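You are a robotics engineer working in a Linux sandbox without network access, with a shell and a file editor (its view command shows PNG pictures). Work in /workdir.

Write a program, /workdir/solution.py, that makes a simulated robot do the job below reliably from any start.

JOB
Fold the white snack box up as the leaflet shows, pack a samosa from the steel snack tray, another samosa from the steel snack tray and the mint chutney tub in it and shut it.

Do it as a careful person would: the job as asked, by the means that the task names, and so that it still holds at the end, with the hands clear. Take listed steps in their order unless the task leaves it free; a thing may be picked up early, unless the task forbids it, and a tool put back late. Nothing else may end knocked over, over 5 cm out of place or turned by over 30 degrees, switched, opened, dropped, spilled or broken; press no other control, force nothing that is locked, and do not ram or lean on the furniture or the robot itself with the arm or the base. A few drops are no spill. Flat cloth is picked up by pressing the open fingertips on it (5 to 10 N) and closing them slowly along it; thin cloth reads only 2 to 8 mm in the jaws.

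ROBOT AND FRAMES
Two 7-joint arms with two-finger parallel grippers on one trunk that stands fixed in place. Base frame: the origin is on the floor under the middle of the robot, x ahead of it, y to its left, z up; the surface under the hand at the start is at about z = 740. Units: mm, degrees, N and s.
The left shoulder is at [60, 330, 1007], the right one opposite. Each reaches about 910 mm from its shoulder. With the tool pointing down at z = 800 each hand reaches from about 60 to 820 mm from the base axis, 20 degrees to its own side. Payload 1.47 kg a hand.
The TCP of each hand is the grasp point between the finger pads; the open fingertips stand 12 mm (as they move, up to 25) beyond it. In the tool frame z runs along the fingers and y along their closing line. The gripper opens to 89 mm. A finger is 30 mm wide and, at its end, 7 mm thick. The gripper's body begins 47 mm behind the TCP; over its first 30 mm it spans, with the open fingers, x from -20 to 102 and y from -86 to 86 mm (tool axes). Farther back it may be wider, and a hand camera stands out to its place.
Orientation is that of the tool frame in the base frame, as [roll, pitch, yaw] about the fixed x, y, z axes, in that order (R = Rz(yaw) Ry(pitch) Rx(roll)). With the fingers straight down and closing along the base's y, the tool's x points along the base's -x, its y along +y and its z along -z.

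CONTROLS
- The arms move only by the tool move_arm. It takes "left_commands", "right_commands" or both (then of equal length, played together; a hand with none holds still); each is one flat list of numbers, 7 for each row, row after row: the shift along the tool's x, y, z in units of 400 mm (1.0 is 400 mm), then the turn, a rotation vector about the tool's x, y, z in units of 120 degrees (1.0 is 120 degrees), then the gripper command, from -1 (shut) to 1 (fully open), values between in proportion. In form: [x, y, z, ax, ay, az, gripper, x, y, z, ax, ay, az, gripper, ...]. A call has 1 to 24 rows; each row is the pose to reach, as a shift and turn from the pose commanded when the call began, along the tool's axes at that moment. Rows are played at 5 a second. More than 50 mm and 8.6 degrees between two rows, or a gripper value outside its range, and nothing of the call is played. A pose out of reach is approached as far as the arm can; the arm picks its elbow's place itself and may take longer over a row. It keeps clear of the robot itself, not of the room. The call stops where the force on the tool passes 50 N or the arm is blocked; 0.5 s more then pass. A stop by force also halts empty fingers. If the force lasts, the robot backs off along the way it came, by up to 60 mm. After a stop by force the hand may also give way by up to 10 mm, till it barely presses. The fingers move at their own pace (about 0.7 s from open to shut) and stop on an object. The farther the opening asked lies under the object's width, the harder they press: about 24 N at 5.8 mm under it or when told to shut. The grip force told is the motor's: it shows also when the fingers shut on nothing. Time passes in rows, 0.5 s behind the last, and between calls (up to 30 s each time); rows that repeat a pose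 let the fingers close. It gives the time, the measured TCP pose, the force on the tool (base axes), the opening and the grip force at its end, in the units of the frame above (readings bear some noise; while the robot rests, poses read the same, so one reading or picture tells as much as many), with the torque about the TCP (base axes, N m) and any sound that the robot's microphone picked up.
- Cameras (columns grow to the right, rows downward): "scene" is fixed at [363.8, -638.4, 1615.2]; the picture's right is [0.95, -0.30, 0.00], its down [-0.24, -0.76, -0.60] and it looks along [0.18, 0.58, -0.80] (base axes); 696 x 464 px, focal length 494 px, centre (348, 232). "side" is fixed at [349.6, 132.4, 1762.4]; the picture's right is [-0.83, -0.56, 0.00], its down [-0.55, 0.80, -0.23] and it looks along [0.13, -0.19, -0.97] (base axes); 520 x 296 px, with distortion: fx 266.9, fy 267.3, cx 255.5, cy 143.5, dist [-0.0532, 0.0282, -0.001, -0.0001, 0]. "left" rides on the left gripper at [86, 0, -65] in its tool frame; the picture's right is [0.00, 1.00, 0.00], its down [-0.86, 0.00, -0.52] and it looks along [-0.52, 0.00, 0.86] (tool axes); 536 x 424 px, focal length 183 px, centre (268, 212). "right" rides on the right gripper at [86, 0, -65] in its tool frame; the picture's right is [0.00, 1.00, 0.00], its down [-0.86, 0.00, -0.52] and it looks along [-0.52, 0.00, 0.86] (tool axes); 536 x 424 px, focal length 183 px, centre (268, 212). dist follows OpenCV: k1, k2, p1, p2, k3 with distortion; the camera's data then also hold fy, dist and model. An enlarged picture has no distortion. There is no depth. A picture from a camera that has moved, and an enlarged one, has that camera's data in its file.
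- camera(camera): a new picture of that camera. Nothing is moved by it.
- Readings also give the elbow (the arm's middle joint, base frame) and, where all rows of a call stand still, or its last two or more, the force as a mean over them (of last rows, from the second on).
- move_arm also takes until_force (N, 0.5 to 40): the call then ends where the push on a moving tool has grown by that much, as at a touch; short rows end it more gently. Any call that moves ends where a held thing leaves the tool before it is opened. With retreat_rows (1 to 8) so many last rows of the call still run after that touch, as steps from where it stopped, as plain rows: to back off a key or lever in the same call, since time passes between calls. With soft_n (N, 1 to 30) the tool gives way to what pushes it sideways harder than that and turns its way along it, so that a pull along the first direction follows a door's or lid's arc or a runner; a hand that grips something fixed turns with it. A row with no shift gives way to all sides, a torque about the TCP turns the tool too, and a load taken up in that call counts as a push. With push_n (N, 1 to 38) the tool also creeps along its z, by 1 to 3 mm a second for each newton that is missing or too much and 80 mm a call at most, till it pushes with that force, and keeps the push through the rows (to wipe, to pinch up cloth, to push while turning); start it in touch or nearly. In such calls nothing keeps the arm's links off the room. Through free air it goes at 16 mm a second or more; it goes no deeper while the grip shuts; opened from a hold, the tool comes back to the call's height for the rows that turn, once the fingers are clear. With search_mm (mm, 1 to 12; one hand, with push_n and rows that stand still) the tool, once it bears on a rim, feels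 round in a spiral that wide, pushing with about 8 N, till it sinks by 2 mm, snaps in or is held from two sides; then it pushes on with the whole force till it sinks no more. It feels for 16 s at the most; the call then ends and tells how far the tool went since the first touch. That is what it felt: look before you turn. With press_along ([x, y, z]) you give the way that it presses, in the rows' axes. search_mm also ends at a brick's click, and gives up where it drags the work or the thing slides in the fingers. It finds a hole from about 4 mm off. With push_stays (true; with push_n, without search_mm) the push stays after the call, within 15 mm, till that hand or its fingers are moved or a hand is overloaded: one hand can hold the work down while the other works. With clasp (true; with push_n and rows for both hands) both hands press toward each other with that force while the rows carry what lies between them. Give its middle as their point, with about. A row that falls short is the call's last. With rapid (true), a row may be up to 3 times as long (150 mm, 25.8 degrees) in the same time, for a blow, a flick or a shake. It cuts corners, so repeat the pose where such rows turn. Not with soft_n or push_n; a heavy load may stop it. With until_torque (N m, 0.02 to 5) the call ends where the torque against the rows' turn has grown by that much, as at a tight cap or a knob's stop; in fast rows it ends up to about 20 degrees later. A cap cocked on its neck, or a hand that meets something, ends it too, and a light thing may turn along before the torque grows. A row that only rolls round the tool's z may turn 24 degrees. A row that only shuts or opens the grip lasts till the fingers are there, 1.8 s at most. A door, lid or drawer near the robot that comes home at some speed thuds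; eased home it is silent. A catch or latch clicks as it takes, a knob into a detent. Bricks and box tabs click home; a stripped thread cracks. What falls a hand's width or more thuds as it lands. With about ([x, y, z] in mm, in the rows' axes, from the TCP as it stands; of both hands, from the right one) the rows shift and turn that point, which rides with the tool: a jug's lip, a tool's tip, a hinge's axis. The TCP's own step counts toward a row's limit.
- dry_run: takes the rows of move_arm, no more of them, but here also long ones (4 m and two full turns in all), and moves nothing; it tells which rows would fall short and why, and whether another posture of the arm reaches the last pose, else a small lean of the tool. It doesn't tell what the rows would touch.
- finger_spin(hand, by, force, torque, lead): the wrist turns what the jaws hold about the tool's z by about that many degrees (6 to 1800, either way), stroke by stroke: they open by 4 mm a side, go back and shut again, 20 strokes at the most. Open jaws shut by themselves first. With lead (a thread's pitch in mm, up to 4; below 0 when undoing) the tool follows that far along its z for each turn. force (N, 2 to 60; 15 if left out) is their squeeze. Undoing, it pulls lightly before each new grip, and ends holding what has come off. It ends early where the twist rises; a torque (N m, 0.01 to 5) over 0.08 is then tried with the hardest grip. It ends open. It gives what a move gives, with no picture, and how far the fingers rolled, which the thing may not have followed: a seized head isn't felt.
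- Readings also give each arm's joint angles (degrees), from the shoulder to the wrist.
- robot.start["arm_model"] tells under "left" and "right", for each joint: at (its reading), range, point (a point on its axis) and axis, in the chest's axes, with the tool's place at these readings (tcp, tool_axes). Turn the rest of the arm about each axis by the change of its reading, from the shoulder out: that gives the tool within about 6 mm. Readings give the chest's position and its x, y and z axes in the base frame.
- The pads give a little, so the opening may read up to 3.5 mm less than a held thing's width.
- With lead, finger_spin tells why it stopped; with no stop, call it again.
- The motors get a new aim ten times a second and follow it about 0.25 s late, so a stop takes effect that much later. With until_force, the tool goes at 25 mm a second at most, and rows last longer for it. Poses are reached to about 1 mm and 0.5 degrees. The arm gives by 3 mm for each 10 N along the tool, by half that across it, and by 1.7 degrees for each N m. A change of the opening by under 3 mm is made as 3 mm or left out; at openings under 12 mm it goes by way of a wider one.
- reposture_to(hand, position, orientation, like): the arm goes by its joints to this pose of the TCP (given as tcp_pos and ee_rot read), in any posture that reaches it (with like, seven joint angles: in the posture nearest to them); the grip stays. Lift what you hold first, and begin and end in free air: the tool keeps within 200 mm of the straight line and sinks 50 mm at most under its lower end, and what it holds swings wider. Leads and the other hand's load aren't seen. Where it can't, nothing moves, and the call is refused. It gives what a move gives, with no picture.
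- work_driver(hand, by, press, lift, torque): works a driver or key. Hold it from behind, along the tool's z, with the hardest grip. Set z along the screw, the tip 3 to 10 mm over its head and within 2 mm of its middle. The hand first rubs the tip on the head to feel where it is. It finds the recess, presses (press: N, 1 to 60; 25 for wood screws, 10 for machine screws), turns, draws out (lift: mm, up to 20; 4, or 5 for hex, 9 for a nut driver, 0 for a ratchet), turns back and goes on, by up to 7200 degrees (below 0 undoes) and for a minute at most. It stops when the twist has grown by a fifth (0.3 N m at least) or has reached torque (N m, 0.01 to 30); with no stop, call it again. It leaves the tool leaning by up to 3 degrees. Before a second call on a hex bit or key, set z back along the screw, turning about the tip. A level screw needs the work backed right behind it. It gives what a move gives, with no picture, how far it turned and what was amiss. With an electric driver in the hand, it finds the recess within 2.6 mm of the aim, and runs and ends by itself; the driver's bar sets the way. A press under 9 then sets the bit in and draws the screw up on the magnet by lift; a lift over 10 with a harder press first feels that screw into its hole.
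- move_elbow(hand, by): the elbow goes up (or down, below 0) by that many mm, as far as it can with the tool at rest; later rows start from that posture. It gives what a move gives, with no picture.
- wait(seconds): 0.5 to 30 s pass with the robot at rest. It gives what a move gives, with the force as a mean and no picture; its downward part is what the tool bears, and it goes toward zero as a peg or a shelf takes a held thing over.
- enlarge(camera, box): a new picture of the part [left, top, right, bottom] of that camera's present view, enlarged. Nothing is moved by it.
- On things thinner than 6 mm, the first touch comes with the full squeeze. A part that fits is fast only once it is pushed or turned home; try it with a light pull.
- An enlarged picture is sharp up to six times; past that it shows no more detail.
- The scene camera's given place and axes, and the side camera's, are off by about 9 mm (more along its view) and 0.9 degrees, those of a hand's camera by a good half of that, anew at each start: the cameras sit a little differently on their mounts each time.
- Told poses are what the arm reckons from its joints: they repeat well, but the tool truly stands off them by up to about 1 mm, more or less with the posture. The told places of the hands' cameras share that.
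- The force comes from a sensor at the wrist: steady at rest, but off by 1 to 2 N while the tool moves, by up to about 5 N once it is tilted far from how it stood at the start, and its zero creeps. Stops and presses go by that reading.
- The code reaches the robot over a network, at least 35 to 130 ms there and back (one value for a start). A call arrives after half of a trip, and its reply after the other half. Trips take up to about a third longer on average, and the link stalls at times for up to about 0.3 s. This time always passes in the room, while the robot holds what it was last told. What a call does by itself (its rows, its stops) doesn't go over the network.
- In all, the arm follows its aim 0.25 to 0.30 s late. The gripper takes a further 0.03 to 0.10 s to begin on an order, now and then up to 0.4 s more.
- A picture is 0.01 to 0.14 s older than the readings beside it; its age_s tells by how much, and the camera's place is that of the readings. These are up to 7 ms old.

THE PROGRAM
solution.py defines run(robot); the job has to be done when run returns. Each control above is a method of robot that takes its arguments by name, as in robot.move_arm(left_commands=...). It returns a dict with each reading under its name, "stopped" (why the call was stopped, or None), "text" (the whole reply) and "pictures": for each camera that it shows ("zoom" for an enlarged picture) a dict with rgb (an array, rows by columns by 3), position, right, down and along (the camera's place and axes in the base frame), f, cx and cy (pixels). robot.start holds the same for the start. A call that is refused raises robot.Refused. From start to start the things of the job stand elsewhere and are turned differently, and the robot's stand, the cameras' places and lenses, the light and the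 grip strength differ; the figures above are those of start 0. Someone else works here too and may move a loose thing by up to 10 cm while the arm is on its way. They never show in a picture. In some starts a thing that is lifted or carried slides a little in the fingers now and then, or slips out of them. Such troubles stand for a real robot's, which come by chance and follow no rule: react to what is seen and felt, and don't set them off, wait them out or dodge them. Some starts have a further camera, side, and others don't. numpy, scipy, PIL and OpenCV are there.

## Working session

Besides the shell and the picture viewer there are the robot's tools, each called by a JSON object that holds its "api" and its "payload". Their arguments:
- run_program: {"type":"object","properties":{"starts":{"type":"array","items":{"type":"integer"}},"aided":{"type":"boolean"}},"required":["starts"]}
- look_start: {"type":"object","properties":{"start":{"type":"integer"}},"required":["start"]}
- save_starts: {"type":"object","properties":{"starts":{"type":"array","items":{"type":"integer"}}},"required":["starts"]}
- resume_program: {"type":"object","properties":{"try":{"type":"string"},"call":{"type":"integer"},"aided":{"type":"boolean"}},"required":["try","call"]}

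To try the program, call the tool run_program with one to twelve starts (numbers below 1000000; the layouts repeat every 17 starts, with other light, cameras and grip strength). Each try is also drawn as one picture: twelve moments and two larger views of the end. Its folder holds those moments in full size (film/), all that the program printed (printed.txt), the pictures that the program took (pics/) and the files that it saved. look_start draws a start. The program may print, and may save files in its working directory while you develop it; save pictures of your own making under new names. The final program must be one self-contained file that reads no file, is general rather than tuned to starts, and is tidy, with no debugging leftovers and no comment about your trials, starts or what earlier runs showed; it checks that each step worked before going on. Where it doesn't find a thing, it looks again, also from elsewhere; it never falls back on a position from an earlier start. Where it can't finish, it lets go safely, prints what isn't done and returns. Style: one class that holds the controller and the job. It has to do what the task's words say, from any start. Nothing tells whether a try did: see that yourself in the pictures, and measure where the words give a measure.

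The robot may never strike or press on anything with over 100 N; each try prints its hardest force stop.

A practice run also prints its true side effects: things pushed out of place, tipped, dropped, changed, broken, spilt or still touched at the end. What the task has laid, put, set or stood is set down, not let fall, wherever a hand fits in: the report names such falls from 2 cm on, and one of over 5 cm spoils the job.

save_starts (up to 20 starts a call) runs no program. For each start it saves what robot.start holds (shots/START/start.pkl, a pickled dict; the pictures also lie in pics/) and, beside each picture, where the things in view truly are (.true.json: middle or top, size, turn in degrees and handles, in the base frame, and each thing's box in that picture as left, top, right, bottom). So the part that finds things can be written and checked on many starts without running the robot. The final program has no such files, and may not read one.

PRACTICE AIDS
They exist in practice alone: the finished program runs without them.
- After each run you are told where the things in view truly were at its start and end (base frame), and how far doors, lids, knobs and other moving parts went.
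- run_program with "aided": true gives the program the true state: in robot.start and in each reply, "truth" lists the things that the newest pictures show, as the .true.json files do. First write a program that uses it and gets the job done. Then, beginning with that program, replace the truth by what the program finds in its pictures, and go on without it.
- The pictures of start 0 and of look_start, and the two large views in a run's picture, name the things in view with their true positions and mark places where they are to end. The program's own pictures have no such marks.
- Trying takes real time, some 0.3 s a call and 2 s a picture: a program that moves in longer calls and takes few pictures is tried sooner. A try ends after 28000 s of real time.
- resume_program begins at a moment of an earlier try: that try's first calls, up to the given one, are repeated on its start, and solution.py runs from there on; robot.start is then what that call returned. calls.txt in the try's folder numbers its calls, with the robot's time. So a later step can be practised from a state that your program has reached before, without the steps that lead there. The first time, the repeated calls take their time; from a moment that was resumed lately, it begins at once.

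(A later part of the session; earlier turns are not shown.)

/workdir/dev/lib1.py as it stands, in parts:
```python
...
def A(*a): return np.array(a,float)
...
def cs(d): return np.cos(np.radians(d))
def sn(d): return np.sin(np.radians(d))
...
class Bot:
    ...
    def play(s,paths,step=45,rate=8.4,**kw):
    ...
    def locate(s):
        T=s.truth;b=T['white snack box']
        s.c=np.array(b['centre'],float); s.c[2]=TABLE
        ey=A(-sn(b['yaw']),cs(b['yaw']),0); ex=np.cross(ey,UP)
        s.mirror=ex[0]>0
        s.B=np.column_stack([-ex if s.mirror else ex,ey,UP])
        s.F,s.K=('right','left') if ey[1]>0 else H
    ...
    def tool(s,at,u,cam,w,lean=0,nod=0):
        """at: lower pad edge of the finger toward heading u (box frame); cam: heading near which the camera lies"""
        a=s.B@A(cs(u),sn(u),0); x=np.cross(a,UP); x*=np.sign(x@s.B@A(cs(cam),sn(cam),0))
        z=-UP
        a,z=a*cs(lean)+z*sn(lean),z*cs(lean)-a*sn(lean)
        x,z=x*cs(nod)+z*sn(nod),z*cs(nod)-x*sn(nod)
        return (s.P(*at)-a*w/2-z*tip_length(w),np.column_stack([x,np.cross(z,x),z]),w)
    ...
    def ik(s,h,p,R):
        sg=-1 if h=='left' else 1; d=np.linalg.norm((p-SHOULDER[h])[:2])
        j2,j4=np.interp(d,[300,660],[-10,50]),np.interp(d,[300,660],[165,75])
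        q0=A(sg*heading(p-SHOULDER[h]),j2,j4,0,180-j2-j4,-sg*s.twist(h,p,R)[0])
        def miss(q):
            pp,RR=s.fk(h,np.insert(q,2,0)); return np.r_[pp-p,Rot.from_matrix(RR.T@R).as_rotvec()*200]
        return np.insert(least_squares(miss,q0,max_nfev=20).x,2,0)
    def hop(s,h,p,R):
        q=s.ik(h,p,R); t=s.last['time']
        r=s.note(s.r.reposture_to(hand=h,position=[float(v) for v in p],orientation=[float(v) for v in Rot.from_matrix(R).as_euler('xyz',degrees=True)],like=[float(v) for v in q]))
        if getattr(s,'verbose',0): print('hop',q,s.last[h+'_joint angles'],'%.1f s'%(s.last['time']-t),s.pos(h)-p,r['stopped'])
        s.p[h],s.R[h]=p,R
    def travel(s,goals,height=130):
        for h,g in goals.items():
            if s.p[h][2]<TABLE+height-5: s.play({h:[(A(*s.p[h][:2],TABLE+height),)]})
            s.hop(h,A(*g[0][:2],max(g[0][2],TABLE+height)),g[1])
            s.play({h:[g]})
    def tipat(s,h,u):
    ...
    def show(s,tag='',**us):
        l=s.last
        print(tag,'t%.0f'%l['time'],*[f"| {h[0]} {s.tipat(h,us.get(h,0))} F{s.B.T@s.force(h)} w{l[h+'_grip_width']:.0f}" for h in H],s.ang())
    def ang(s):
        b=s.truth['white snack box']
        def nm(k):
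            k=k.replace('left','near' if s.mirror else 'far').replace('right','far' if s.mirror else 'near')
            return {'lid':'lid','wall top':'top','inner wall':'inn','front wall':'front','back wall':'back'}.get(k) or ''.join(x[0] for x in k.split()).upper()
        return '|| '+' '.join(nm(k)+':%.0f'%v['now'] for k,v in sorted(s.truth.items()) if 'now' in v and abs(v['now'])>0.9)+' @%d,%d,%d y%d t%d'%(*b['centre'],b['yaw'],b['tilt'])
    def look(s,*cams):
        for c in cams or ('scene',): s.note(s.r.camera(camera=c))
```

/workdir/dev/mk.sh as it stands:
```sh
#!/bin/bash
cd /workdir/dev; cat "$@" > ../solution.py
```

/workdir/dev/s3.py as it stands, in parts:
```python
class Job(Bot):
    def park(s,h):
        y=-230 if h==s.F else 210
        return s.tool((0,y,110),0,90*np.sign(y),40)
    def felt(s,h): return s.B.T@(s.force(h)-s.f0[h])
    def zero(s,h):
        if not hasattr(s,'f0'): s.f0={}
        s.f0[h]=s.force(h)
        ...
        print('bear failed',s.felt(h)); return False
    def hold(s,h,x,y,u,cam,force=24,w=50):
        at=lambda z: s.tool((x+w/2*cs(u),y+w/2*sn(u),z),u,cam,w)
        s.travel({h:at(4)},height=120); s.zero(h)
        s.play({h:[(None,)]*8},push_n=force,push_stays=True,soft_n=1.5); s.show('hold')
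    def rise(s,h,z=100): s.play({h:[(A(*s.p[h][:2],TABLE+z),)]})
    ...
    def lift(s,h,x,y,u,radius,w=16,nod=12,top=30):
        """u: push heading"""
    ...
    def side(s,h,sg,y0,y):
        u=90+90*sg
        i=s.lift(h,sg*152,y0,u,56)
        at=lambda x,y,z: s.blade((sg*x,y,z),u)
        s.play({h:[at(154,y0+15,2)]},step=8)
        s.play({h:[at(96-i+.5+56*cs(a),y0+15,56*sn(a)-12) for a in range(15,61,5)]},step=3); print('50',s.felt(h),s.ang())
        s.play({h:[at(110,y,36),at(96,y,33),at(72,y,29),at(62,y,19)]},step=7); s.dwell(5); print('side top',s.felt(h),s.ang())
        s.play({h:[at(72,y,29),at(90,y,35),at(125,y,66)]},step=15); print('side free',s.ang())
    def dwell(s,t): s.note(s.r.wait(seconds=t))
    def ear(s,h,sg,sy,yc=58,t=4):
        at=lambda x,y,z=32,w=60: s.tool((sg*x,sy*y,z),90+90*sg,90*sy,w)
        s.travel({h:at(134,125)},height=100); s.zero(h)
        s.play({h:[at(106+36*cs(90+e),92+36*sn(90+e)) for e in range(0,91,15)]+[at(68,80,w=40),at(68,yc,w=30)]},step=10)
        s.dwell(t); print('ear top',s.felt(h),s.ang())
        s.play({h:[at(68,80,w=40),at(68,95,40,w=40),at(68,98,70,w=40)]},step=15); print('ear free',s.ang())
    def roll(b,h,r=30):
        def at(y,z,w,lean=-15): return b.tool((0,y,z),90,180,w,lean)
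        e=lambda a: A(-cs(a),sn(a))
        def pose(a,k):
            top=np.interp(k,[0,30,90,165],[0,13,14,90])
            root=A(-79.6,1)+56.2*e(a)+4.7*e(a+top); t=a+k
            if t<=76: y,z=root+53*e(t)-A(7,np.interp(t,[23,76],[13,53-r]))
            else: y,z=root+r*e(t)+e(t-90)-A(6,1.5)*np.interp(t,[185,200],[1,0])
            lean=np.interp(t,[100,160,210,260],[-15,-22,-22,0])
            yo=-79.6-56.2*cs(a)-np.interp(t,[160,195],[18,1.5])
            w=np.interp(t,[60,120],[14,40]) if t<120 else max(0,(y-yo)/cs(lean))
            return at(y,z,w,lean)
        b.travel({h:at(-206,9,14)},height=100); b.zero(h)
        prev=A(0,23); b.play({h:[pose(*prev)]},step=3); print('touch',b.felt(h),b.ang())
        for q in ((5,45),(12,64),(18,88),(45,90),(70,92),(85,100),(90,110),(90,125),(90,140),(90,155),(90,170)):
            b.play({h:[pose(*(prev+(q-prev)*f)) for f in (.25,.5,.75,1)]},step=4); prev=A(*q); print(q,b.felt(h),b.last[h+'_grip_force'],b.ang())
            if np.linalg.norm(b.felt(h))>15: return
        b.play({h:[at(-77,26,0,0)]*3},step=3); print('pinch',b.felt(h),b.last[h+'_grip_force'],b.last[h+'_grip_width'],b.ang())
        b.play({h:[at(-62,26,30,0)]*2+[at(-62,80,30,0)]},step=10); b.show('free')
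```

{"api": "run_program", "payload": {"starts": [8], "aided": true}}

```text
start 8: the program ran to its end; ended at 211 s after 105 calls; force stops 0; side effects: snack box is still touched; picture: runs/042_start8/film.png
truly, at the start (base frame, mm): white snack box middle [407.0, -139.0, 741.0], turned 172.0 degrees; samosa middle [629.0, 284.0, 754.0], turned -180.0 degrees; white snack box inside top [407.0, -140.0, 742.0], turned 172.0 degrees; samosa middle [623.0, 200.0, 754.0], turned -130.0 degrees; mint chutney tub middle [605.0, 114.0, 756.0], turned 172.0 degrees; white snack box left side middle [530.0, -155.0, 741.0], turned to 0.0 degrees (shut 90.0, open 0.0); white snack box left back ear middle [516.0, -261.0, 741.0], turned to 0.0 degrees (shut 90.0, open 0.0); white snack box left front ear middle [544.0, -50.0, 741.0], turned to -0.0 degrees (shut 90.0, open 0.0); white snack box back wall middle [393.0, -245.0, 741.0], turned to -0.0 degrees (shut 90.0, open 0.0); white snack box left lid wing middle [492.0, -368.0, 741.0], turned to 0.0 degrees (shut 90.0, open 0.0); snack box leaflet middle [807.0, -105.0, 873.0], turned -90.0 degrees; white snack box front wall middle [422.0, -32.0, 741.0], turned to -0.0 degrees (shut 90.0, open 0.0); white snack box lid middle [379.0, -348.0, 741.0], turned to 0.0 degrees (shut 90.0, open 0.0); white snack box wall top middle [426.0, -2.0, 741.0], turned to -0.0 degrees (shut 90.0, open 0.0); steel snack tray middle [617.0, 203.0, 746.0], turned 172.0 degrees; white snack box inner wall middle [430.0, 28.0, 741.0], turned to -0.0 degrees (shut 90.0, open 0.0)
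truly, at the end (base frame, mm): white snack box middle [411.0, -140.0, 741.0], turned 172.0 degrees; samosa middle [629.0, 284.0, 754.0], turned -180.0 degrees; white snack box inside top [410.0, -141.0, 742.0], turned 172.0 degrees; samosa middle [623.0, 200.0, 754.0], turned -130.0 degrees; mint chutney tub middle [605.0, 114.0, 756.0], turned 172.0 degrees; white snack box back wall middle [396.0, -247.0, 741.0], turned to 0.3 degrees (shut 90.0, open 0.0); white snack box front wall middle [425.0, -33.0, 741.0], turned to 0.0 degrees (shut 90.0, open 0.0); white snack box inner wall middle [431.0, 13.0, 765.0], turned to 54.6 degrees (shut 90.0, open 0.0); white snack box right back ear middle [300.0, -233.0, 769.0], turned to -0.2 degrees (shut 90.0, open 0.0); white snack box left back ear middle [496.0, -259.0, 768.0], turned to -0.0 degrees (shut 90.0, open 0.0); white snack box right side middle [314.0, -127.0, 769.0], turned to 86.4 degrees (shut 90.0, open 0.0); white snack box left side middle [510.0, -153.0, 769.0], turned to 82.0 degrees (shut 90.0, open 0.0); white snack box wall top middle [429.0, -3.0, 741.0], turned to 4.6 degrees (shut 90.0, open 0.0); white snack box right front ear middle [328.0, -22.0, 769.0], turned to 1.4 degrees (shut 90.0, open 0.0); white snack box left front ear middle [523.0, -47.0, 769.0], turned to 1.1 degrees (shut 90.0, open 0.0); white snack box lid middle [383.0, -350.0, 741.0], turned to -0.3 degrees (shut 90.0, open 0.0)
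truly, parts that move: white snack box left side turns from 90 (shut) to 0 (open) degrees: 0 at the start, 0 to 147.4 on the way, 82 at the end; white snack box left back ear turns from 90 (shut) to 0 (open) degrees: 0 at the start, -22.4 to 1 on the way, -0 at the end; white snack box left front ear turns from 90 (shut) to 0 (open) degrees: -0 at the start, -22.4 to 1.1 on the way, 1.1 at the end; white snack box back wall turns from 90 (shut) to 0 (open) degrees: -0 at the start, -0 to 0.3 on the way, 0.3 at the end; white snack box left lid wing turns from 90 (shut) to 0 (open) degrees: 0 at the start, 0 to 0.1 on the way, 0.1 at the end; white snack box front wall turns from 90 (shut) to 0 (open) degrees: -0 at the start, -0.1 to 1.6 on the way, 0 at the end; white snack box lid turns from 90 (shut) to 0 (open) degrees: 0 at the start, -0.3 to 0 on the way, -0.3 at the end; white snack box wall top turns from 90 (shut) to 0 (open) degrees: -0 at the start, -0 to 17.1 on the way, 4.6 at the end
E:-8 FFE:-8 FS:85 NBE:-11 NFE:-11 NS:86 @410,-140,741 y173 t0
ear top [-1.   0.4  1. ] || FBE:-1 FFE:-8 FS:138 NBE:-11 NFE:-11 NS:86 @410,-140,741 y173 t0
ear free || FBE:1 FFE:-8 FS:86 NBE:-11 NFE:-11 NS:86 @410,-140,741 y173 t0
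ear top [ 0.6 -0.1  0.6] || FBE:1 FFE:-8 FS:85 NBE:-2 NFE:-11 NS:138 @410,-140,741 y173 t0
ear free || FBE:1 FFE:-8 FS:85 NFE:-11 NS:86 @410,-140,741 y173 t0
hold t129 | l [  -0.8 -229.3  109.9] F[ 0.2 -0.3 -0.2] w40 | r [24.6 54.3  1.6] F[ 1.6  0.6 24.1] w53 || FBE:1 FFE:-8 FS:85 NFE:-11 NS:86 @409,-139,741 y173 t0
ear top [-1.2  0.1  0.2] || FS:138 NFE:-11 NS:86 @409,-139,741 y173 t0
ear free || FS:86 NFE:-11 NS:86 @409,-139,741 y173 t0
ear top [0.9 0.2 0.4] || FS:82 NS:137 @410,-140,741 y173 t0
ear free || FS:82 NFE:1 NS:87 @410,-140,741 y173 t0
lift [ 1.8 -5.3  2.7] i-2.0 z0.7 [ 1.  -7.3  0.9] || inn:7 FS:82 NFE:1 NS:86 top:7 @410,-140,741 y173 t0
60 [ 2.5 -5.   6.9] || inn:49 FS:82 NFE:1 NS:86 top:15 @410,-140,741 y172 t0
lifted t179 | l [  10.9 -208.7   13.4] F[0.1 0.4 0.3] w16 | r [24.8 54.7  1.2] F[ 1.1  3.2 24.7] w53 || inn:20 FS:82 NFE:1 NS:86 top:2 @410,-140,741 y172 t0
touch [ 0.2 -1.5  0.1] || inn:27 FS:82 NFE:1 NS:86 top:6 @410,-140,741 y172 t0
(5, 45) [ 0.2 -2.   0.2] 0.2 || front:2 inn:42 FS:82 NFE:1 NS:86 top:12 @410,-140,741 y172 t0
(12, 64) [-0.3 -1.5 -1. ] 0.2 || front:2 inn:63 FS:82 NFE:1 NS:86 top:17 @410,-140,741 y172 t0
(18, 88) [-0.4 -1.7  0.2] 0.1 || front:2 inn:87 FFE:1 FS:82 NFE:1 NS:86 top:15 @410,-140,741 y172 t0
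(45, 90) [-0.4 -1.6 -0.8] 0.3 || front:2 inn:81 FFE:1 FS:82 NFE:1 NS:86 top:12 @410,-140,741 y172 t0
(70, 92) [-0.7 -1.8 -0.4] 0.4 || front:2 inn:101 FFE:1 FS:82 NFE:1 NS:86 top:14 @410,-140,741 y172 t0
(85, 100) [ 0.1 -0.5 -0.3] 0.0 || inn:55 FFE:1 FS:82 NFE:1 NS:86 top:5 @410,-140,741 y172 t0
(90, 110) [ 0.1 -0.2 -0.4] 0.0 || inn:55 FFE:1 FS:82 NFE:1 NS:86 top:5 @410,-140,741 y172 t0
(90, 125) [-0.  -0.5 -0.3] 0.1 || inn:55 FFE:1 FS:82 NFE:1 NS:86 top:5 @410,-140,741 y172 t0
(90, 140) [-0.3 -0.   0.1] 0.1 || inn:55 FFE:1 FS:82 NFE:1 NS:86 top:5 @411,-140,741 y172 t0
(90, 155) [0.1 0.5 0.5] 0.1 || inn:55 FFE:1 FS:82 NFE:1 NS:86 top:5 @411,-140,741 y172 t0
(90, 170) [0.1 0.8 0.7] 0.0 || inn:55 FFE:1 FS:82 NFE:1 NS:86 top:5 @411,-140,741 y172 t0
pinch [0.1 0.8 0.6] 20.7 0.0 || inn:55 FFE:1 FS:82 NFE:1 NS:86 top:5 @411,-140,741 y172 t0
free t210 | l [  0.1 -91.6  80.5] F[ 0.2 -0.1 -0.1] w30 | r [24.8 54.4  1. ] F[ 1.1  2.4 24.1] w53 || inn:55 FFE:1 FS:82 NFE:1 NS:86 top:5 @411,-140,741 y172 t0
```

```bash
cd /workdir; head -16 runs/042_start8/printed.txt
```

```text
hold t17 | l [ 23.4 -54.    2.1] F[ 0.9 -1.4 22.8] w52 | r [  0.3 209.8 110.1] F[-0.2 -0.1  0.2] w40 ||  @408,-140,741 y172 t0
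lift [ 5.2 -0.5  2.1] i0.3 z0.8 [ 6.4 -0.8 -0.4] || NS:13 @409,-140,741 y172 t0
30 [ 6.6 -0.5  0.9] || NS:27 @409,-140,741 y173 t0
50 [4.6 0.4 2.9] || NS:56 @411,-141,741 y173 t0
side top [ 6.5 -0.2  3.6] || NBE:-27 NFE:-27 NS:149 @412,-141,741 y173 t0
side free || NBE:-11 NFE:-11 NS:86 @412,-141,741 y173 t0
lift [-5.6 -0.3  0.1] i0.6 z1.3 [-6.2  1.2 -0.7] || FS:16 NBE:-11 NFE:-11 NS:86 @411,-140,741 y173 t0
30 [-5.1  1.4  0.1] || FS:30 NBE:-11 NFE:-11 NS:86 @411,-140,741 y173 t0
50 [-3.8  0.9  2.5] || FS:59 NBE:-11 NFE:-11 NS:86 @411,-140,741 y173 t0
side top [-6.3  1.5  3. ] || FBE:-22 FFE:-22 FS:147 NBE:-11 NFE:-11 NS:86 @410,-140,741 y173 t0
side free || FBE:-8 FFE:-8 FS:85 NBE:-11 NFE:-11 NS:86 @410,-140,741 y173 t0
ear top [-1.   0.4  1. ] || FBE:-1 FFE:-8 FS:138 NBE:-11 NFE:-11 NS:86 @410,-140,741 y173 t0
ear free || FBE:1 FFE:-8 FS:86 NBE:-11 NFE:-11 NS:86 @410,-140,741 y173 t0
ear top [ 0.6 -0.1  0.6] || FBE:1 FFE:-8 FS:85 NBE:-2 NFE:-11 NS:138 @410,-140,741 y173 t0
ear free || FBE:1 FFE:-8 FS:85 NFE:-11 NS:86 @410,-140,741 y173 t0
hold t129 | l [  -0.8 -229.3  109.9] F[ 0.2 -0.3 -0.2] w40 | r [24.6 54.3  1.6] F[ 1.6  0.6 24.1] w53 || FBE:1 FFE:-8 FS:85 NFE:-11 NS:86 @409,-139,741 y173 t0
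```

```bash
cd /workdir/dev; sed -n 25,40p ../runs/042_start8/calls.txt; python - <<'E'
s=open('s3.py').read()
i=s.index("    def ear("); j=s.index("    def roll(")
s=s[:i]+'''    def ear(s,h,sg,sy,yc=58,t=4):
        at=lambda x,y,z=32,w=60,lean=0: s.tool((sg*x,sy*y,z),90+90*sg,90*sy,w,lean)
        s.travel({h:at(132,128,12,14,-22)},height=100); s.zero(h)
        s.play({h:[at(104+36*cs(90+e),92+36*sn(90+e),12,14,-22) for e in range(0,46,15)]},step=12); print('ear 45',s.felt(h),s.ang())
        s.play({h:[at(73,110,18,25,-15),at(69,101,25,40,-8),at(68,92,32,45),at(68,80,w=40),at(68,yc,w=30)]},step=10)
        s.dwell(t); print('ear top',s.felt(h),s.ang())
        s.play({h:[at(68,80,w=40),at(68,98,40,w=40),at(68,102,70,w=40)]},step=15); print('ear free',s.ang())
'''+s[j:]
open('s3.py','w').write(s)
s=open('lib1.py').read()
s=s.replace("""            if s.p[h][2]<TABLE+height-5: s.play({h:[(A(*s.p[h][:2],TABLE+height),)]})
            s.hop(h,A(*g[0][:2],max(g[0][2],TABLE+height)),g[1])
            s.play({h:[g]})""","""            over=A(*g[0][:2],max(g[0][2],TABLE+height))
            q=np.array(s.last[h+'_joint angles']); dq=s.ik(h,over,g[1])-q
            if abs(q[2])<25 and np.abs(dq).max()<100:
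                s.play({h:[(A(*s.p[h][:2],max(s.p[h][2],TABLE+height)),),(over,g[1],g[2]),g]}); continue
            up=max(height,150)
            if s.p[h][2]<TABLE+up-5: s.play({h:[(A(*s.p[h][:2],TABLE+up),)]})
            s.hop(h,A(*g[0][:2],max(g[0][2],TABLE+up)),g[1])
            s.play({h:[g]})""")
open('lib1.py','w').write(s)
E
cat > e12.py <<'E'
def run(robot):
    b=Job(robot); F,K=b.F,b.K
    b.play({F:[(None,)]*4},push_n=24,push_stays=True); b.look(F,'scene'); b.show('go')
    for sg in (-1,1):
        b.ear(K,sg,1); b.look(K,'scene')
    b.rise(K,130); b.rise(F,130); b.travel({F:b.park(F)}); b.look('scene'); b.locate()
    b.hold(K,0,55,0,90)
    for sg in (-1,1):
        b.ear(F,sg,-1); b.look(F,'scene')
    b.locate()
    b.lift(F,0,-193.5,90,56,top=60); b.look(F,'scene'); b.locate(); b.show('lifted')
    b.roll(F); b.look(F,K,'scene')
E
sh mk.sh lib1.py s3.py e12.py
```

```text
25 59.7 s move_arm
26 63.5 s move_arm
27 66.0 s move_arm
28 67.6 s move_arm
29 69.0 s move_arm
30 73.6 s move_arm
31 77.2 s move_arm
32 82.8 s wait
33 84.8 s move_arm
34 84.9 s camera
35 85.7 s move_arm
36 91.6 s reposture_to
37 92.8 s move_arm
38 96.2 s move_arm
39 100.8 s wait
40 102.8 s move_arm
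```

{"api": "resume_program", "payload": {"try": "042_start8", "call": 34, "aided": true}}

```text
start 8: the program ran to its end; ended at 110 s after 13 calls; force stops 0; side effects: snack box is still touched; picture: runs/043_start8/film.png
truly, at the start (base frame, mm): white snack box middle [407.0, -139.0, 741.0], turned 172.0 degrees; samosa middle [629.0, 284.0, 754.0], turned -180.0 degrees; white snack box inside top [407.0, -140.0, 742.0], turned 172.0 degrees; samosa middle [623.0, 200.0, 754.0], turned -130.0 degrees; mint chutney tub middle [605.0, 114.0, 756.0], turned 172.0 degrees; white snack box left side middle [530.0, -155.0, 741.0], turned to 0.0 degrees (shut 90.0, open 0.0); white snack box left back ear middle [516.0, -261.0, 741.0], turned to 0.0 degrees (shut 90.0, open 0.0); white snack box left front ear middle [544.0, -50.0, 741.0], turned to -0.0 degrees (shut 90.0, open 0.0); white snack box back wall middle [393.0, -245.0, 741.0], turned to -0.0 degrees (shut 90.0, open 0.0); white snack box left lid wing middle [492.0, -368.0, 741.0], turned to 0.0 degrees (shut 90.0, open 0.0); snack box leaflet middle [807.0, -105.0, 873.0], turned -90.0 degrees; white snack box front wall middle [422.0, -32.0, 741.0], turned to -0.0 degrees (shut 90.0, open 0.0); white snack box lid middle [379.0, -348.0, 741.0], turned to 0.0 degrees (shut 90.0, open 0.0); white snack box wall top middle [426.0, -2.0, 741.0], turned to -0.0 degrees (shut 90.0, open 0.0); steel snack tray middle [617.0, 203.0, 746.0], turned 172.0 degrees; white snack box inner wall middle [430.0, 28.0, 741.0], turned to -0.0 degrees (shut 90.0, open 0.0)
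truly, at the end (base frame, mm): white snack box middle [410.0, -141.0, 741.0], turned 173.0 degrees; samosa middle [629.0, 284.0, 754.0], turned -180.0 degrees; white snack box inside top [410.0, -142.0, 742.0], turned 173.0 degrees; samosa middle [623.0, 200.0, 754.0], turned -130.0 degrees; mint chutney tub middle [605.0, 114.0, 756.0], turned 172.0 degrees; white snack box front wall middle [424.0, -34.0, 741.0], turned to 0.0 degrees (shut 90.0, open 0.0); white snack box right back ear middle [294.0, -232.0, 768.0], turned to -10.7 degrees (shut 90.0, open 0.0); white snack box wall top middle [428.0, -4.0, 741.0], turned to -0.0 degrees (shut 90.0, open 0.0); white snack box right side middle [313.0, -128.0, 769.0], turned to 86.3 degrees (shut 90.0, open 0.0); white snack box left side middle [510.0, -154.0, 769.0], turned to 79.4 degrees (shut 90.0, open 0.0); white snack box inner wall middle [432.0, 26.0, 741.0], turned to -0.0 degrees (shut 90.0, open 0.0); white snack box left front ear middle [528.0, -49.0, 767.0], turned to -9.2 degrees (shut 90.0, open 0.0); white snack box right front ear middle [321.0, -22.0, 768.0], turned to -10.6 degrees (shut 90.0, open 0.0); white snack box right lid wing middle [268.0, -339.0, 741.0], turned to 0.0 degrees (shut 90.0, open 0.0); white snack box left back ear middle [471.0, -231.0, 774.0], turned to 82.1 degrees (shut 90.0, open 0.0); white snack box back wall middle [396.0, -247.0, 741.0], turned to 0.0 degrees (shut 90.0, open 0.0)
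truly, parts that move: white snack box left side turns from 90 (shut) to 0 (open) degrees: 0 at the start, 0 to 148.3 on the way, 79.4 at the end; white snack box left back ear turns from 90 (shut) to 0 (open) degrees: 0 at the start, -25 to 142.5 on the way, 82.1 at the end; white snack box left front ear turns from 90 (shut) to 0 (open) degrees: -0 at the start, -25 to -0 on the way, -9.2 at the end; white snack box back wall turns from 90 (shut) to 0 (open) degrees: -0 at the start, -0 to 0.1 on the way, 0 at the end; white snack box left lid wing turns from 90 (shut) to 0 (open) degrees: 0 at the start, 0 to 0 on the way, 0 at the end; white snack box front wall turns from 90 (shut) to 0 (open) degrees: -0 at the start, -0 to -0 on the way, 0 at the end; white snack box lid turns from 90 (shut) to 0 (open) degrees: 0 at the start, -0.1 to 0 on the way, -0 at the end; white snack box wall top turns from 90 (shut) to 0 (open) degrees: -0 at the start, -0 to -0 on the way, -0 at the end
go t86 | l [ 26.3 -54.5   1.6] F[-0.1 -0.7 24.7] w55 | r [-138.2   43.    65. ] F[ 0.4  0.2 -0.1] w16 || FBE:-9 FFE:-9 FS:86 NBE:-11 NFE:-11 NS:86 @410,-140,741 y173 t0
ear 45 [-0.3  0.5  0. ] || FBE:46 FFE:-9 FS:88 NBE:-11 NFE:-11 NS:86 @410,-140,741 y173 t0
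ear top [-0.3 -0.2 -0.1] || FBE:142 FFE:-9 FS:89 NBE:-11 NFE:-11 NS:86 @410,-141,741 y173 t0
ear free || FBE:82 FFE:-9 FS:79 NBE:-11 NFE:-11 NS:86 @410,-141,741 y173 t0
SHORT right 72.8 mm 2.6 deg [80.9, -104.7, -65.4, 180.9, -85.1, 103.3, 173.9] ['right hand out of reach, approached as far as the arm can: row 7 (row 7: joint 4, 7 at its end (1 is at the shoulder); short by 27.0 mm and 3.0 degrees)']
```

```bash
cd /workdir/dev; tail -8 ../runs/043_start8/calls.txt; cat > e15.py <<'E'
def run(robot):
    b=Job(robot); F,K=b.F,b.K
    b.play({F:[(None,)]*4},push_n=24,push_stays=True); b.look(K,'scene'); b.show('go')
    h=K
    at=lambda x,z=45: b.tool((-x,35,z),0,90,40)
    a=lambda: b.truth['left side']['now']
    b.play({h:[at(80,75),at(80)]}); b.zero(h); print(a())
    for x,t in ((57,0),(104,0),(57,0),(57,5),(110,0),(57,0),(110,5),(57,0),(57,5)):
        b.play({h:[at(x)]},step=6)
        if t: b.dwell(t)
        top=a(); f=b.felt(h)
        b.play({h:[at(80)]},step=4); print(x,t,top,f,'->',a())
E
sh mk.sh lib1.py s3.py e15.py
```

```text
40 94.8 s move_arm
41 96.6 s move_arm
42 99.4 s move_arm
43 104.0 s wait
44 106.2 s move_arm
45 106.2 s camera
46 106.3 s camera
47 110.0 s move_arm
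```

{"api": "resume_program", "payload": {"try": "043_start8", "call": 46, "aided": true}}

```text
start 8: the program ran to its end; ended at 158 s after 25 calls; force stops 0; side effects: snack box is still touched; picture: runs/044_start8/film.png
truly, at the start (base frame, mm): white snack box middle [407.0, -139.0, 741.0], turned 172.0 degrees; samosa middle [629.0, 284.0, 754.0], turned -180.0 degrees; white snack box inside top [407.0, -140.0, 742.0], turned 172.0 degrees; samosa middle [623.0, 200.0, 754.0], turned -130.0 degrees; mint chutney tub middle [605.0, 114.0, 756.0], turned 172.0 degrees; white snack box left side middle [530.0, -155.0, 741.0], turned to 0.0 degrees (shut 90.0, open 0.0); white snack box left back ear middle [516.0, -261.0, 741.0], turned to 0.0 degrees (shut 90.0, open 0.0); white snack box left front ear middle [544.0, -50.0, 741.0], turned to -0.0 degrees (shut 90.0, open 0.0); white snack box back wall middle [393.0, -245.0, 741.0], turned to -0.0 degrees (shut 90.0, open 0.0); white snack box left lid wing middle [492.0, -368.0, 741.0], turned to 0.0 degrees (shut 90.0, open 0.0); snack box leaflet middle [807.0, -105.0, 873.0], turned -90.0 degrees; white snack box front wall middle [422.0, -32.0, 741.0], turned to -0.0 degrees (shut 90.0, open 0.0); white snack box lid middle [379.0, -348.0, 741.0], turned to 0.0 degrees (shut 90.0, open 0.0); white snack box wall top middle [426.0, -2.0, 741.0], turned to -0.0 degrees (shut 90.0, open 0.0); steel snack tray middle [617.0, 203.0, 746.0], turned 172.0 degrees; white snack box inner wall middle [430.0, 28.0, 741.0], turned to -0.0 degrees (shut 90.0, open 0.0)
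truly, at the end (base frame, mm): white snack box middle [410.0, -141.0, 741.0], turned 173.0 degrees; samosa middle [629.0, 284.0, 754.0], turned -180.0 degrees; white snack box inside top [410.0, -142.0, 742.0], turned 173.0 degrees; samosa middle [623.0, 200.0, 754.0], turned -130.0 degrees; mint chutney tub middle [605.0, 114.0, 756.0], turned 172.0 degrees; white snack box left side middle [507.0, -153.0, 769.0], turned to 86.4 degrees (shut 90.0, open 0.0); white snack box front wall middle [424.0, -34.0, 741.0], turned to 0.0 degrees (shut 90.0, open 0.0); white snack box left back ear middle [467.0, -230.0, 771.0], turned to 82.0 degrees (shut 90.0, open 0.0); white snack box wall top middle [428.0, -4.0, 741.0], turned to -0.0 degrees (shut 90.0, open 0.0); white snack box right side middle [313.0, -128.0, 769.0], turned to 86.3 degrees (shut 90.0, open 0.0); white snack box left front ear middle [525.0, -49.0, 768.0], turned to -9.1 degrees (shut 90.0, open 0.0); white snack box inner wall middle [432.0, 26.0, 741.0], turned to -0.0 degrees (shut 90.0, open 0.0); white snack box right front ear middle [321.0, -22.0, 768.0], turned to -10.6 degrees (shut 90.0, open 0.0); white snack box back wall middle [396.0, -247.0, 741.0], turned to 0.0 degrees (shut 90.0, open 0.0); white snack box right back ear middle [294.0, -232.0, 768.0], turned to -10.7 degrees (shut 90.0, open 0.0); white snack box left lid wing middle [495.0, -369.0, 741.0], turned to 0.0 degrees (shut 90.0, open 0.0)
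truly, parts that move: white snack box left side turns from 90 (shut) to 0 (open) degrees: 0 at the start, 0 to 89.8 on the way, 86.4 at the end; white snack box left back ear turns from 90 (shut) to 0 (open) degrees: 0 at the start, -9.1 to 142.5 on the way, 82 at the end; white snack box left front ear turns from 90 (shut) to 0 (open) degrees: -0 at the start, -9.2 to -0 on the way, -9.1 at the end; white snack box back wall turns from 90 (shut) to 0 (open) degrees: -0 at the start, -0 to -0 on the way, 0 at the end; white snack box left lid wing turns from 90 (shut) to 0 (open) degrees: 0 at the start, 0 to 0 on the way, 0 at the end; white snack box front wall turns from 90 (shut) to 0 (open) degrees: -0 at the start, -0 to -0 on the way, 0 at the end; white snack box lid turns from 90 (shut) to 0 (open) degrees: 0 at the start, 0 to 0 on the way, -0 at the end; white snack box wall top turns from 90 (shut) to 0 (open) degrees: -0 at the start, -0 to -0 on the way, -0 at the end
go t108 | l [ 28.9 -55.7   0.7] F[ 1.5 -2.2 28.3] w60 | r [-67.  101.1  70.2] F[ 0.2  0.  -0.5] w40 || FBE:82 FFE:-9 FS:79 NFE:-11 NS:86 @410,-141,741 y173 t0
79.4
57 0 89.3 [-0.5  0.   0. ] -> 86.4
104 0 77.4 [-0.1 -0.   0.3] -> 77.4
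57 0 89.5 [-0.2  0.3  0.3] -> 86.4
57 5 89.3 [-0.4  0.1  0.3] -> 86.4
110 0 70.8 [0.6 0.4 0.5] -> 71.2
57 0 89.1 [-0.3  0.2  0.1] -> 86.4
110 5 71.1 [0.1 0.  0.4] -> 71.1
57 0 89.8 [-0.4 -0.   0.2] -> 86.4
57 5 89.1 [-0.3 -0.   0.4] -> 86.4
```

```bash
cd /workdir/dev; python - <<'E'
s=open('s3.py').read()
i=s.index("    def ear("); j=s.index("    def roll(")
s=s[:i]+'''    def ear(s,h,sg,sy,yc=58,t=4):
        at=lambda x,y,z=32,w=60: s.tool((sg*x,sy*y,z),90+90*sg,90*sy,w)
        s.travel({h:at(68,124,10)},height=100); s.zero(h)
        s.play({h:[at(38,124,10),at(24,120,10),at(12,112,10)]},step=10); print('ear 45',s.felt(h),s.ang())
        s.play({h:[at(30,135,14),at(35,160,20,50),at(105,158,32,30),at(100,132,w=30)]},step=25)
        s.play({h:[at(106+36*cs(90+e),92+36*sn(90+e),w=np.interp(e,[30,90],[30,42])) for e in range(30,91,15)]+[at(68,80,w=32),at(68,yc,w=29)]},step=10)
        s.dwell(t); print('ear top',s.felt(h),s.ang())
        s.play({h:[at(68,80,w=29),at(68,96,40,w=29),at(68,100,70,w=29)]},step=15); print('ear free',s.ang())
'''+s[j:]
open('s3.py','w').write(s)
E
sh mk.sh lib1.py s3.py e12.py
```

```text
(no output)
```

{"api": "resume_program", "payload": {"try": "042_start8", "call": 34, "aided": true}}

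```text
start 8: the program ran to its end; ended at 218 s after 70 calls; force stops 0; side effects: snack box is still touched; snack box front is still touched; snack box inner is still touched; picture: runs/045_start8/film.png
truly, at the start (base frame, mm): white snack box middle [407.0, -139.0, 741.0], turned 172.0 degrees; samosa middle [629.0, 284.0, 754.0], turned -180.0 degrees; white snack box inside top [407.0, -140.0, 742.0], turned 172.0 degrees; samosa middle [623.0, 200.0, 754.0], turned -130.0 degrees; mint chutney tub middle [605.0, 114.0, 756.0], turned 172.0 degrees; white snack box left side middle [530.0, -155.0, 741.0], turned to 0.0 degrees (shut 90.0, open 0.0); white snack box left back ear middle [516.0, -261.0, 741.0], turned to 0.0 degrees (shut 90.0, open 0.0); white snack box left front ear middle [544.0, -50.0, 741.0], turned to -0.0 degrees (shut 90.0, open 0.0); white snack box back wall middle [393.0, -245.0, 741.0], turned to -0.0 degrees (shut 90.0, open 0.0); white snack box left lid wing middle [492.0, -368.0, 741.0], turned to 0.0 degrees (shut 90.0, open 0.0); snack box leaflet middle [807.0, -105.0, 873.0], turned -90.0 degrees; white snack box front wall middle [422.0, -32.0, 741.0], turned to -0.0 degrees (shut 90.0, open 0.0); white snack box lid middle [379.0, -348.0, 741.0], turned to 0.0 degrees (shut 90.0, open 0.0); white snack box wall top middle [426.0, -2.0, 741.0], turned to -0.0 degrees (shut 90.0, open 0.0); steel snack tray middle [617.0, 203.0, 746.0], turned 172.0 degrees; white snack box inner wall middle [430.0, 28.0, 741.0], turned to -0.0 degrees (shut 90.0, open 0.0)
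truly, at the end (base frame, mm): white snack box middle [409.0, -140.0, 741.0], turned 173.0 degrees; samosa middle [629.0, 284.0, 754.0], turned -180.0 degrees; white snack box inside top [409.0, -141.0, 742.0], turned 173.0 degrees; samosa middle [623.0, 200.0, 754.0], turned -130.0 degrees; mint chutney tub middle [605.0, 114.0, 756.0], turned 172.0 degrees; white snack box wall top middle [419.0, -62.0, 799.0], turned to 18.5 degrees (shut 90.0, open 0.0); white snack box inner wall middle [417.0, -82.0, 782.0], turned to 117.1 degrees (shut 90.0, open 0.0); white snack box front wall middle [419.0, -61.0, 769.0], turned to 90.2 degrees (shut 90.0, open 0.0); white snack box back wall middle [395.0, -247.0, 741.0], turned to 0.2 degrees (shut 90.0, open 0.0); white snack box left back ear middle [467.0, -229.0, 771.0], turned to 82.7 degrees (shut 90.0, open 0.0); white snack box right front ear middle [351.0, -55.0, 771.0], turned to 90.1 degrees (shut 90.0, open 0.0); white snack box right back ear middle [330.0, -211.0, 771.0], turned to 82.3 degrees (shut 90.0, open 0.0); white snack box left front ear middle [488.0, -72.0, 771.0], turned to 90.1 degrees (shut 90.0, open 0.0); white snack box left side middle [507.0, -153.0, 769.0], turned to 85.4 degrees (shut 90.0, open 0.0); white snack box right side middle [312.0, -127.0, 769.0], turned to 85.4 degrees (shut 90.0, open 0.0); white snack box lid middle [382.0, -350.0, 741.0], turned to -0.2 degrees (shut 90.0, open 0.0)
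truly, parts that move: white snack box left side turns from 90 (shut) to 0 (open) degrees: 0 at the start, 0 to 90.9 on the way, 85.4 at the end; white snack box left back ear turns from 90 (shut) to 0 (open) degrees: 0 at the start, -9.1 to 143 on the way, 82.7 at the end; white snack box left front ear turns from 90 (shut) to 0 (open) degrees: -0 at the start, -9.2 to 141.4 on the way, 90.1 at the end; white snack box back wall turns from 90 (shut) to 0 (open) degrees: -0 at the start, -0 to 0.2 on the way, 0.2 at the end; white snack box left lid wing turns from 90 (shut) to 0 (open) degrees: 0 at the start, 0 to 0 on the way, 0 at the end; white snack box front wall turns from 90 (shut) to 0 (open) degrees: -0 at the start, -0.2 to 90.6 on the way, 90.2 at the end; white snack box lid turns from 90 (shut) to 0 (open) degrees: 0 at the start, -0.2 to 0 on the way, -0.2 at the end; white snack box wall top turns from 90 (shut) to 0 (open) degrees: -0 at the start, -0 to 18.5 on the way, 18.5 at the end
FFE:-9 FS:86 NBE:142 NFE:-11 NS:90 @410,-141,741 y173 t0
ear free || FBE:83 FFE:-9 FS:86 NBE:82 NFE:-11 NS:87 @410,-141,741 y173 t0
hold t135 | l [  -1.3 -229.1  110.2] F[ 0.  -0.3 -0.2] w39 | r [25.1 55.1  1.8] F[ 1.1 -0.4 22.5] w53 || FBE:83 FFE:-9 FS:86 NBE:82 NFE:-11 NS:87 @409,-139,741 y173 t0
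ear 45 [-0.7 -0.4  0. ] || FBE:83 FFE:52 FS:89 NBE:82 NFE:-11 NS:87 @409,-139,741 y173 t0
ear top [0.3 0.2 0.1] || FBE:83 FFE:141 FS:91 NBE:82 NFE:-11 NS:87 @409,-139,741 y173 t0
ear free || FBE:83 FFE:82 FS:87 NBE:82 NFE:-11 NS:87 @409,-139,741 y173 t0
ear 45 [ 1.1 -0.4 -0.3] || FBE:83 FFE:82 FS:87 NBE:82 NFE:52 NS:90 @409,-139,741 y173 t0
ear top [ 0.1 -0.1 -0.2] || FBE:83 FFE:82 FS:87 NBE:82 NFE:141 NS:89 @409,-139,741 y173 t0
ear free || FBE:83 FFE:82 FS:87 NBE:82 NFE:81 NS:87 @409,-139,741 y173 t0
lift [ 1.1 -6.2  2.6] i-1.3 z0.7 [-0.3 -7.9  0.9] || inn:6 FBE:83 FFE:82 FS:87 NBE:82 NFE:81 NS:87 top:6 @409,-139,741 y173 t0
60 [ 3.5 -7.   8.7] || inn:49 FBE:83 FFE:82 FS:87 NBE:82 NFE:81 NS:87 top:12 @409,-140,741 y173 t0
lifted t192 | l [   8.5 -209.4   12.9] F[0.2 0.6 0.6] w16 | r [25.1 55.1  1.7] F[ 0.7  2.3 24.3] w53 || inn:20 FBE:83 FFE:82 FS:87 NBE:82 NFE:81 NS:87 top:2 @409,-140,741 y173 t0
touch [-0.1 -1.8  0.2] || inn:29 FBE:83 FFE:82 FS:87 NBE:82 NFE:81 NS:87 top:6 @409,-140,741 y173 t0
(5, 45) [ 0.5 -1.7  0.3] 0.0 || front:6 inn:40 FBE:83 FFE:82 FS:87 NBE:82 NFE:81 NS:87 top:11 @409,-140,741 y173 t0
(12, 64) [ 0.7 -2.1  0.4] 0.0 || front:13 inn:55 FBE:83 FFE:82 FS:87 NBE:82 NFE:81 NS:87 top:16 @409,-140,741 y173 t0
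(18, 88) [-0.1 -1.7 -0.2] 0.0 || front:21 inn:77 FBE:83 FFE:82 FS:87 NBE:82 NFE:81 NS:87 top:16 @409,-140,741 y173 t0
(45, 90) [ 0.  -2.   0.8] 0.1 || front:46 inn:74 FBE:83 FFE:83 FS:85 NBE:82 NFE:83 NS:85 top:14 @409,-140,741 y173 t0
(70, 92) [ 0.5 -1.4  1. ] 0.2 || front:73 inn:75 FBE:83 FFE:87 FS:83 NBE:82 NFE:87 NS:83 top:13 @409,-140,741 y173 t0
(85, 100) [-0.8 -0.7  1.6] 0.7 || front:88 inn:84 FBE:83 FFE:89 FS:83 NBE:82 NFE:89 NS:83 top:14 @409,-140,741 y173 t0
(90, 110) [ 1.9 -6.4  5.8] 1.8 || front:91 inn:89 FBE:83 FFE:92 FS:83 NBE:82 NFE:91 NS:83 top:14 @409,-140,741 y173 t0
(90, 125) [ 2.9 -6.9 10.6] 4.6 || front:90 inn:98 FBE:83 FFE:91 FS:83 NBE:82 NFE:91 NS:83 top:12 @409,-140,741 y173 t0
(90, 140) [ 4.4 -5.5 13. ] 9.7 || front:90 inn:107 FBE:83 FFE:91 FS:84 NBE:82 NFE:91 NS:84 top:15 @409,-140,741 y173 t0
(90, 155) [ 3.8 -4.  14.1] 13.7 || front:90 inn:116 FBE:83 FFE:90 FS:85 NBE:82 NFE:90 NS:85 top:18 @409,-140,741 y173 t0
```

```bash
cd /workdir/dev; python - <<'E'
s=open('s3.py').read()
s=s.replace("at(72,y,29),at(62,y,19)]","at(72,y,29),at(63,y,20),at(58,y,12)]")
s=s.replace("s.play({h:[at(72,y,29),at(90,y,35)","s.play({h:[at(63,y,20),at(72,y,29),at(90,y,35)")
s=s.replace("force=24,w=50","force=24,w=46")
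s=s.replace("def ear(s,h,sg,sy,yc=58,t=4):","def ear(s,h,sg,sy,yc=50,t=4):")
s=s.replace("at(68,124,10)}","at(72,124,10)}")
s=s.replace("[at(68,80,w=32),at(68,yc,w=29)]","[at(68,80,w=32),at(69,62,w=28),at(73,yc,w=24)]")
s=s.replace("s.play({h:[at(68,80,w=29),at(68,96,40,w=29)","s.play({h:[at(68,60,w=29),at(68,80,w=29),at(68,96,40,w=29)")
s=s.replace("if np.linalg.norm(b.felt(h))>15: return","if np.linalg.norm(b.felt(h))>25: return")
open('s3.py','w').write(s)
E
cat > e12.py <<'E'
def run(robot):
    b=Job(robot); F,K=b.F,b.K
    b.travel({K:b.park(K)})
    b.hold(F,0,-55,0,-90); b.look(F,'scene'); b.locate()
    for sg in (1,-1):
        b.side(K,sg,5,50); b.look(K); b.locate()
    for sg in (-1,1):
        b.ear(K,sg,1); b.look(K,'scene')
    b.rise(K,130); b.rise(F,130); b.travel({F:b.park(F)}); b.look('scene'); b.locate()
    b.hold(K,0,55,0,90)
    for sg in (-1,1):
        b.ear(F,sg,-1); b.look(F,'scene')
    b.locate()
    b.lift(F,0,-193.5,90,56,top=60); b.look(F,'scene'); b.locate(); b.show('lifted')
    b.roll(F); b.look(F,K,'scene')
E
sh mk.sh lib1.py s3.py e12.py
```

```text
(no output)
```

{"api": "run_program", "payload": {"starts": [8], "aided": true}}

```text
start 8: the program ran to its end; ended at 226 s after 103 calls; force stops 0; side effects: snack box is still touched; picture: runs/046_start8/film.png
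truly, at the start (base frame, mm): white snack box middle [407.0, -139.0, 741.0], turned 172.0 degrees; samosa middle [629.0, 284.0, 754.0], turned -180.0 degrees; white snack box inside top [407.0, -140.0, 742.0], turned 172.0 degrees; samosa middle [623.0, 200.0, 754.0], turned -130.0 degrees; mint chutney tub middle [605.0, 114.0, 756.0], turned 172.0 degrees; white snack box left side middle [530.0, -155.0, 741.0], turned to 0.0 degrees (shut 90.0, open 0.0); white snack box left back ear middle [516.0, -261.0, 741.0], turned to 0.0 degrees (shut 90.0, open 0.0); white snack box left front ear middle [544.0, -50.0, 741.0], turned to -0.0 degrees (shut 90.0, open 0.0); white snack box back wall middle [393.0, -245.0, 741.0], turned to -0.0 degrees (shut 90.0, open 0.0); white snack box left lid wing middle [492.0, -368.0, 741.0], turned to 0.0 degrees (shut 90.0, open 0.0); snack box leaflet middle [807.0, -105.0, 873.0], turned -90.0 degrees; white snack box front wall middle [422.0, -32.0, 741.0], turned to -0.0 degrees (shut 90.0, open 0.0); white snack box lid middle [379.0, -348.0, 741.0], turned to 0.0 degrees (shut 90.0, open 0.0); white snack box wall top middle [426.0, -2.0, 741.0], turned to -0.0 degrees (shut 90.0, open 0.0); steel snack tray middle [617.0, 203.0, 746.0], turned 172.0 degrees; white snack box inner wall middle [430.0, 28.0, 741.0], turned to -0.0 degrees (shut 90.0, open 0.0)
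truly, at the end (base frame, mm): white snack box middle [407.0, -140.0, 741.0], turned 171.0 degrees; samosa middle [629.0, 284.0, 754.0], turned -180.0 degrees; white snack box inside top [407.0, -142.0, 742.0], turned 171.0 degrees; samosa middle [623.0, 200.0, 754.0], turned -130.0 degrees; mint chutney tub middle [605.0, 114.0, 756.0], turned 172.0 degrees; white snack box back wall middle [390.0, -247.0, 741.0], turned to 0.2 degrees (shut 90.0, open 0.0); white snack box left back ear middle [461.0, -228.0, 768.0], turned to 88.3 degrees (shut 90.0, open 0.0); white snack box right back ear middle [329.0, -207.0, 768.0], turned to 88.5 degrees (shut 90.0, open 0.0); white snack box right front ear middle [353.0, -53.0, 768.0], turned to 88.6 degrees (shut 90.0, open 0.0); white snack box left front ear middle [484.0, -73.0, 769.0], turned to 88.4 degrees (shut 90.0, open 0.0); white snack box front wall middle [423.0, -34.0, 743.0], turned to 3.5 degrees (shut 90.0, open 0.0); white snack box inner wall middle [430.0, 10.0, 770.0], turned to 60.8 degrees (shut 90.0, open 0.0); white snack box left side middle [501.0, -155.0, 769.0], turned to 90.5 degrees (shut 90.0, open 0.0); white snack box right side middle [312.0, -126.0, 769.0], turned to 90.9 degrees (shut 90.0, open 0.0); white snack box wall top middle [428.0, -4.0, 745.0], turned to 0.5 degrees (shut 90.0, open 0.0); white snack box lid middle [375.0, -350.0, 741.0], turned to -0.2 degrees (shut 90.0, open 0.0)
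truly, parts that move: white snack box left side turns from 90 (shut) to 0 (open) degrees: 0 at the start, 0 to 155.8 on the way, 90.5 at the end; white snack box left back ear turns from 90 (shut) to 0 (open) degrees: 0 at the start, -50.8 to 153.3 on the way, 88.3 at the end; white snack box left front ear turns from 90 (shut) to 0 (open) degrees: -0 at the start, -50.8 to 153.2 on the way, 88.4 at the end; white snack box back wall turns from 90 (shut) to 0 (open) degrees: -0 at the start, -0 to 0.2 on the way, 0.2 at the end; white snack box left lid wing turns from 90 (shut) to 0 (open) degrees: 0 at the start, 0 to 0 on the way, 0 at the end; white snack box front wall turns from 90 (shut) to 0 (open) degrees: -0 at the start, -0.2 to 17 on the way, 3.5 at the end; white snack box lid turns from 90 (shut) to 0 (open) degrees: 0 at the start, -0.2 to 0 on the way, -0.2 at the end; white snack box wall top turns from 90 (shut) to 0 (open) degrees: -0 at the start, -0.6 to 14.9 on the way, 0.5 at the end
FBE:88 FFE:52 FS:91 NBE:89 NFE:-38 NS:90 @406,-139,741 y171 t0
ear top [-0.4  0.1  0.1] || FBE:88 FFE:153 FS:91 NBE:88 NFE:-38 NS:90 @406,-139,741 y171 t0
ear free || FBE:88 FFE:88 FS:90 NBE:88 NFE:-38 NS:90 @406,-139,741 y171 t0
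ear 45 [ 1.2 -0.4 -0.3] || FBE:88 FFE:88 FS:90 NBE:88 NFE:52 NS:90 @406,-139,741 y171 t0
ear top [ 0.6 -0.1 -0.1] || FBE:88 FFE:88 FS:90 NBE:88 NFE:152 NS:89 @407,-139,741 y171 t0
ear free || FBE:88 FFE:88 FS:90 NBE:88 NFE:89 NS:91 @407,-139,741 y171 t0
lift [ 1.5 -5.8  2.4] i-0.4 z0.8 [ 0.5 -7.9  0.9] || inn:6 FBE:88 FFE:88 FS:90 NBE:88 NFE:89 NS:91 top:6 @407,-140,741 y171 t0
60 [ 2.4 -5.8  7.9] || inn:53 FBE:88 FFE:88 FS:90 NBE:88 NFE:89 NS:91 top:10 @407,-141,741 y171 t0
lifted t193 | l [   8.7 -209.5   12.5] F[0.  0.6 0.5] w16 | r [22.9 55.7  1.7] F[ 0.8  2.8 23.9] w48 || inn:22 FBE:88 FFE:88 FS:90 NBE:88 NFE:89 NS:91 @407,-140,741 y171 t0
touch [ 0.3 -0.8  0.3] || inn:20 FBE:88 FFE:88 FS:90 NBE:88 NFE:89 NS:91 @407,-140,741 y171 t0
(5, 45) [ 0.6 -1.2  1. ] 0.0 || inn:39 FBE:88 FFE:88 FS:90 NBE:88 NFE:89 NS:91 top:6 @407,-140,741 y171 t0
(12, 64) [-1.5 -0.   1. ] 0.0 || inn:52 FBE:88 FFE:88 FS:90 NBE:88 NFE:89 NS:91 top:8 @407,-140,741 y171 t0
(18, 88) [-0.3  1.2 -0.7] 0.6 || front:4 inn:48 FBE:88 FFE:88 FS:90 NBE:88 NFE:89 NS:91 top:8 @407,-140,741 y171 t0
(45, 90) [-0.4  0.1 -0.6] 0.6 || front:14 inn:69 FBE:88 FFE:88 FS:90 NBE:88 NFE:89 NS:91 top:13 @407,-140,741 y171 t0
(70, 92) [-0.4 -0.2 -1.1] 0.6 || front:17 inn:100 FBE:88 FFE:88 FS:90 NBE:88 NFE:89 NS:91 top:11 @407,-140,741 y171 t0
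(85, 100) [-0.4  1.8 -1.1] 0.1 || front:4 inn:61 FBE:88 FFE:88 FS:90 NBE:88 NFE:89 NS:91 @407,-140,741 y171 t0
(90, 110) [-0.2  1.9 -1.2] 0.1 || front:4 inn:61 FBE:88 FFE:88 FS:90 NBE:88 NFE:89 NS:91 @407,-140,741 y171 t0
(90, 125) [-0.4  1.9 -1. ] 0.0 || front:4 inn:61 FBE:88 FFE:88 FS:90 NBE:88 NFE:89 NS:91 @407,-140,741 y171 t0
(90, 140) [-0.3  2.4 -0.7] 0.0 || front:4 inn:61 FBE:88 FFE:88 FS:90 NBE:88 NFE:89 NS:91 @407,-140,741 y171 t0
(90, 155) [-0.7  2.7 -0.6] 0.0 || front:4 inn:61 FBE:88 FFE:88 FS:90 NBE:88 NFE:89 NS:91 @407,-140,741 y171 t0
(90, 170) [-0.2  3.1  0.2] 0.1 || front:4 inn:61 FBE:88 FFE:88 FS:90 NBE:88 NFE:89 NS:91 @407,-140,741 y171 t0
pinch [-0.4  3.   0.1] 22.5 0.0 || front:4 inn:61 FBE:88 FFE:88 FS:90 NBE:88 NFE:89 NS:91 @407,-140,741 y171 t0
free t226 | l [  0.9 -58.1  80.8] F[0.2 0.1 0. ] w30 | r [23.  55.5  1.6] F[ 0.8  2.1 23.5] w48 || front:4 inn:61 FBE:88 FFE:88 FS:90 NBE:88 NFE:89 NS:91 @407,-140,741 y171 t0
```

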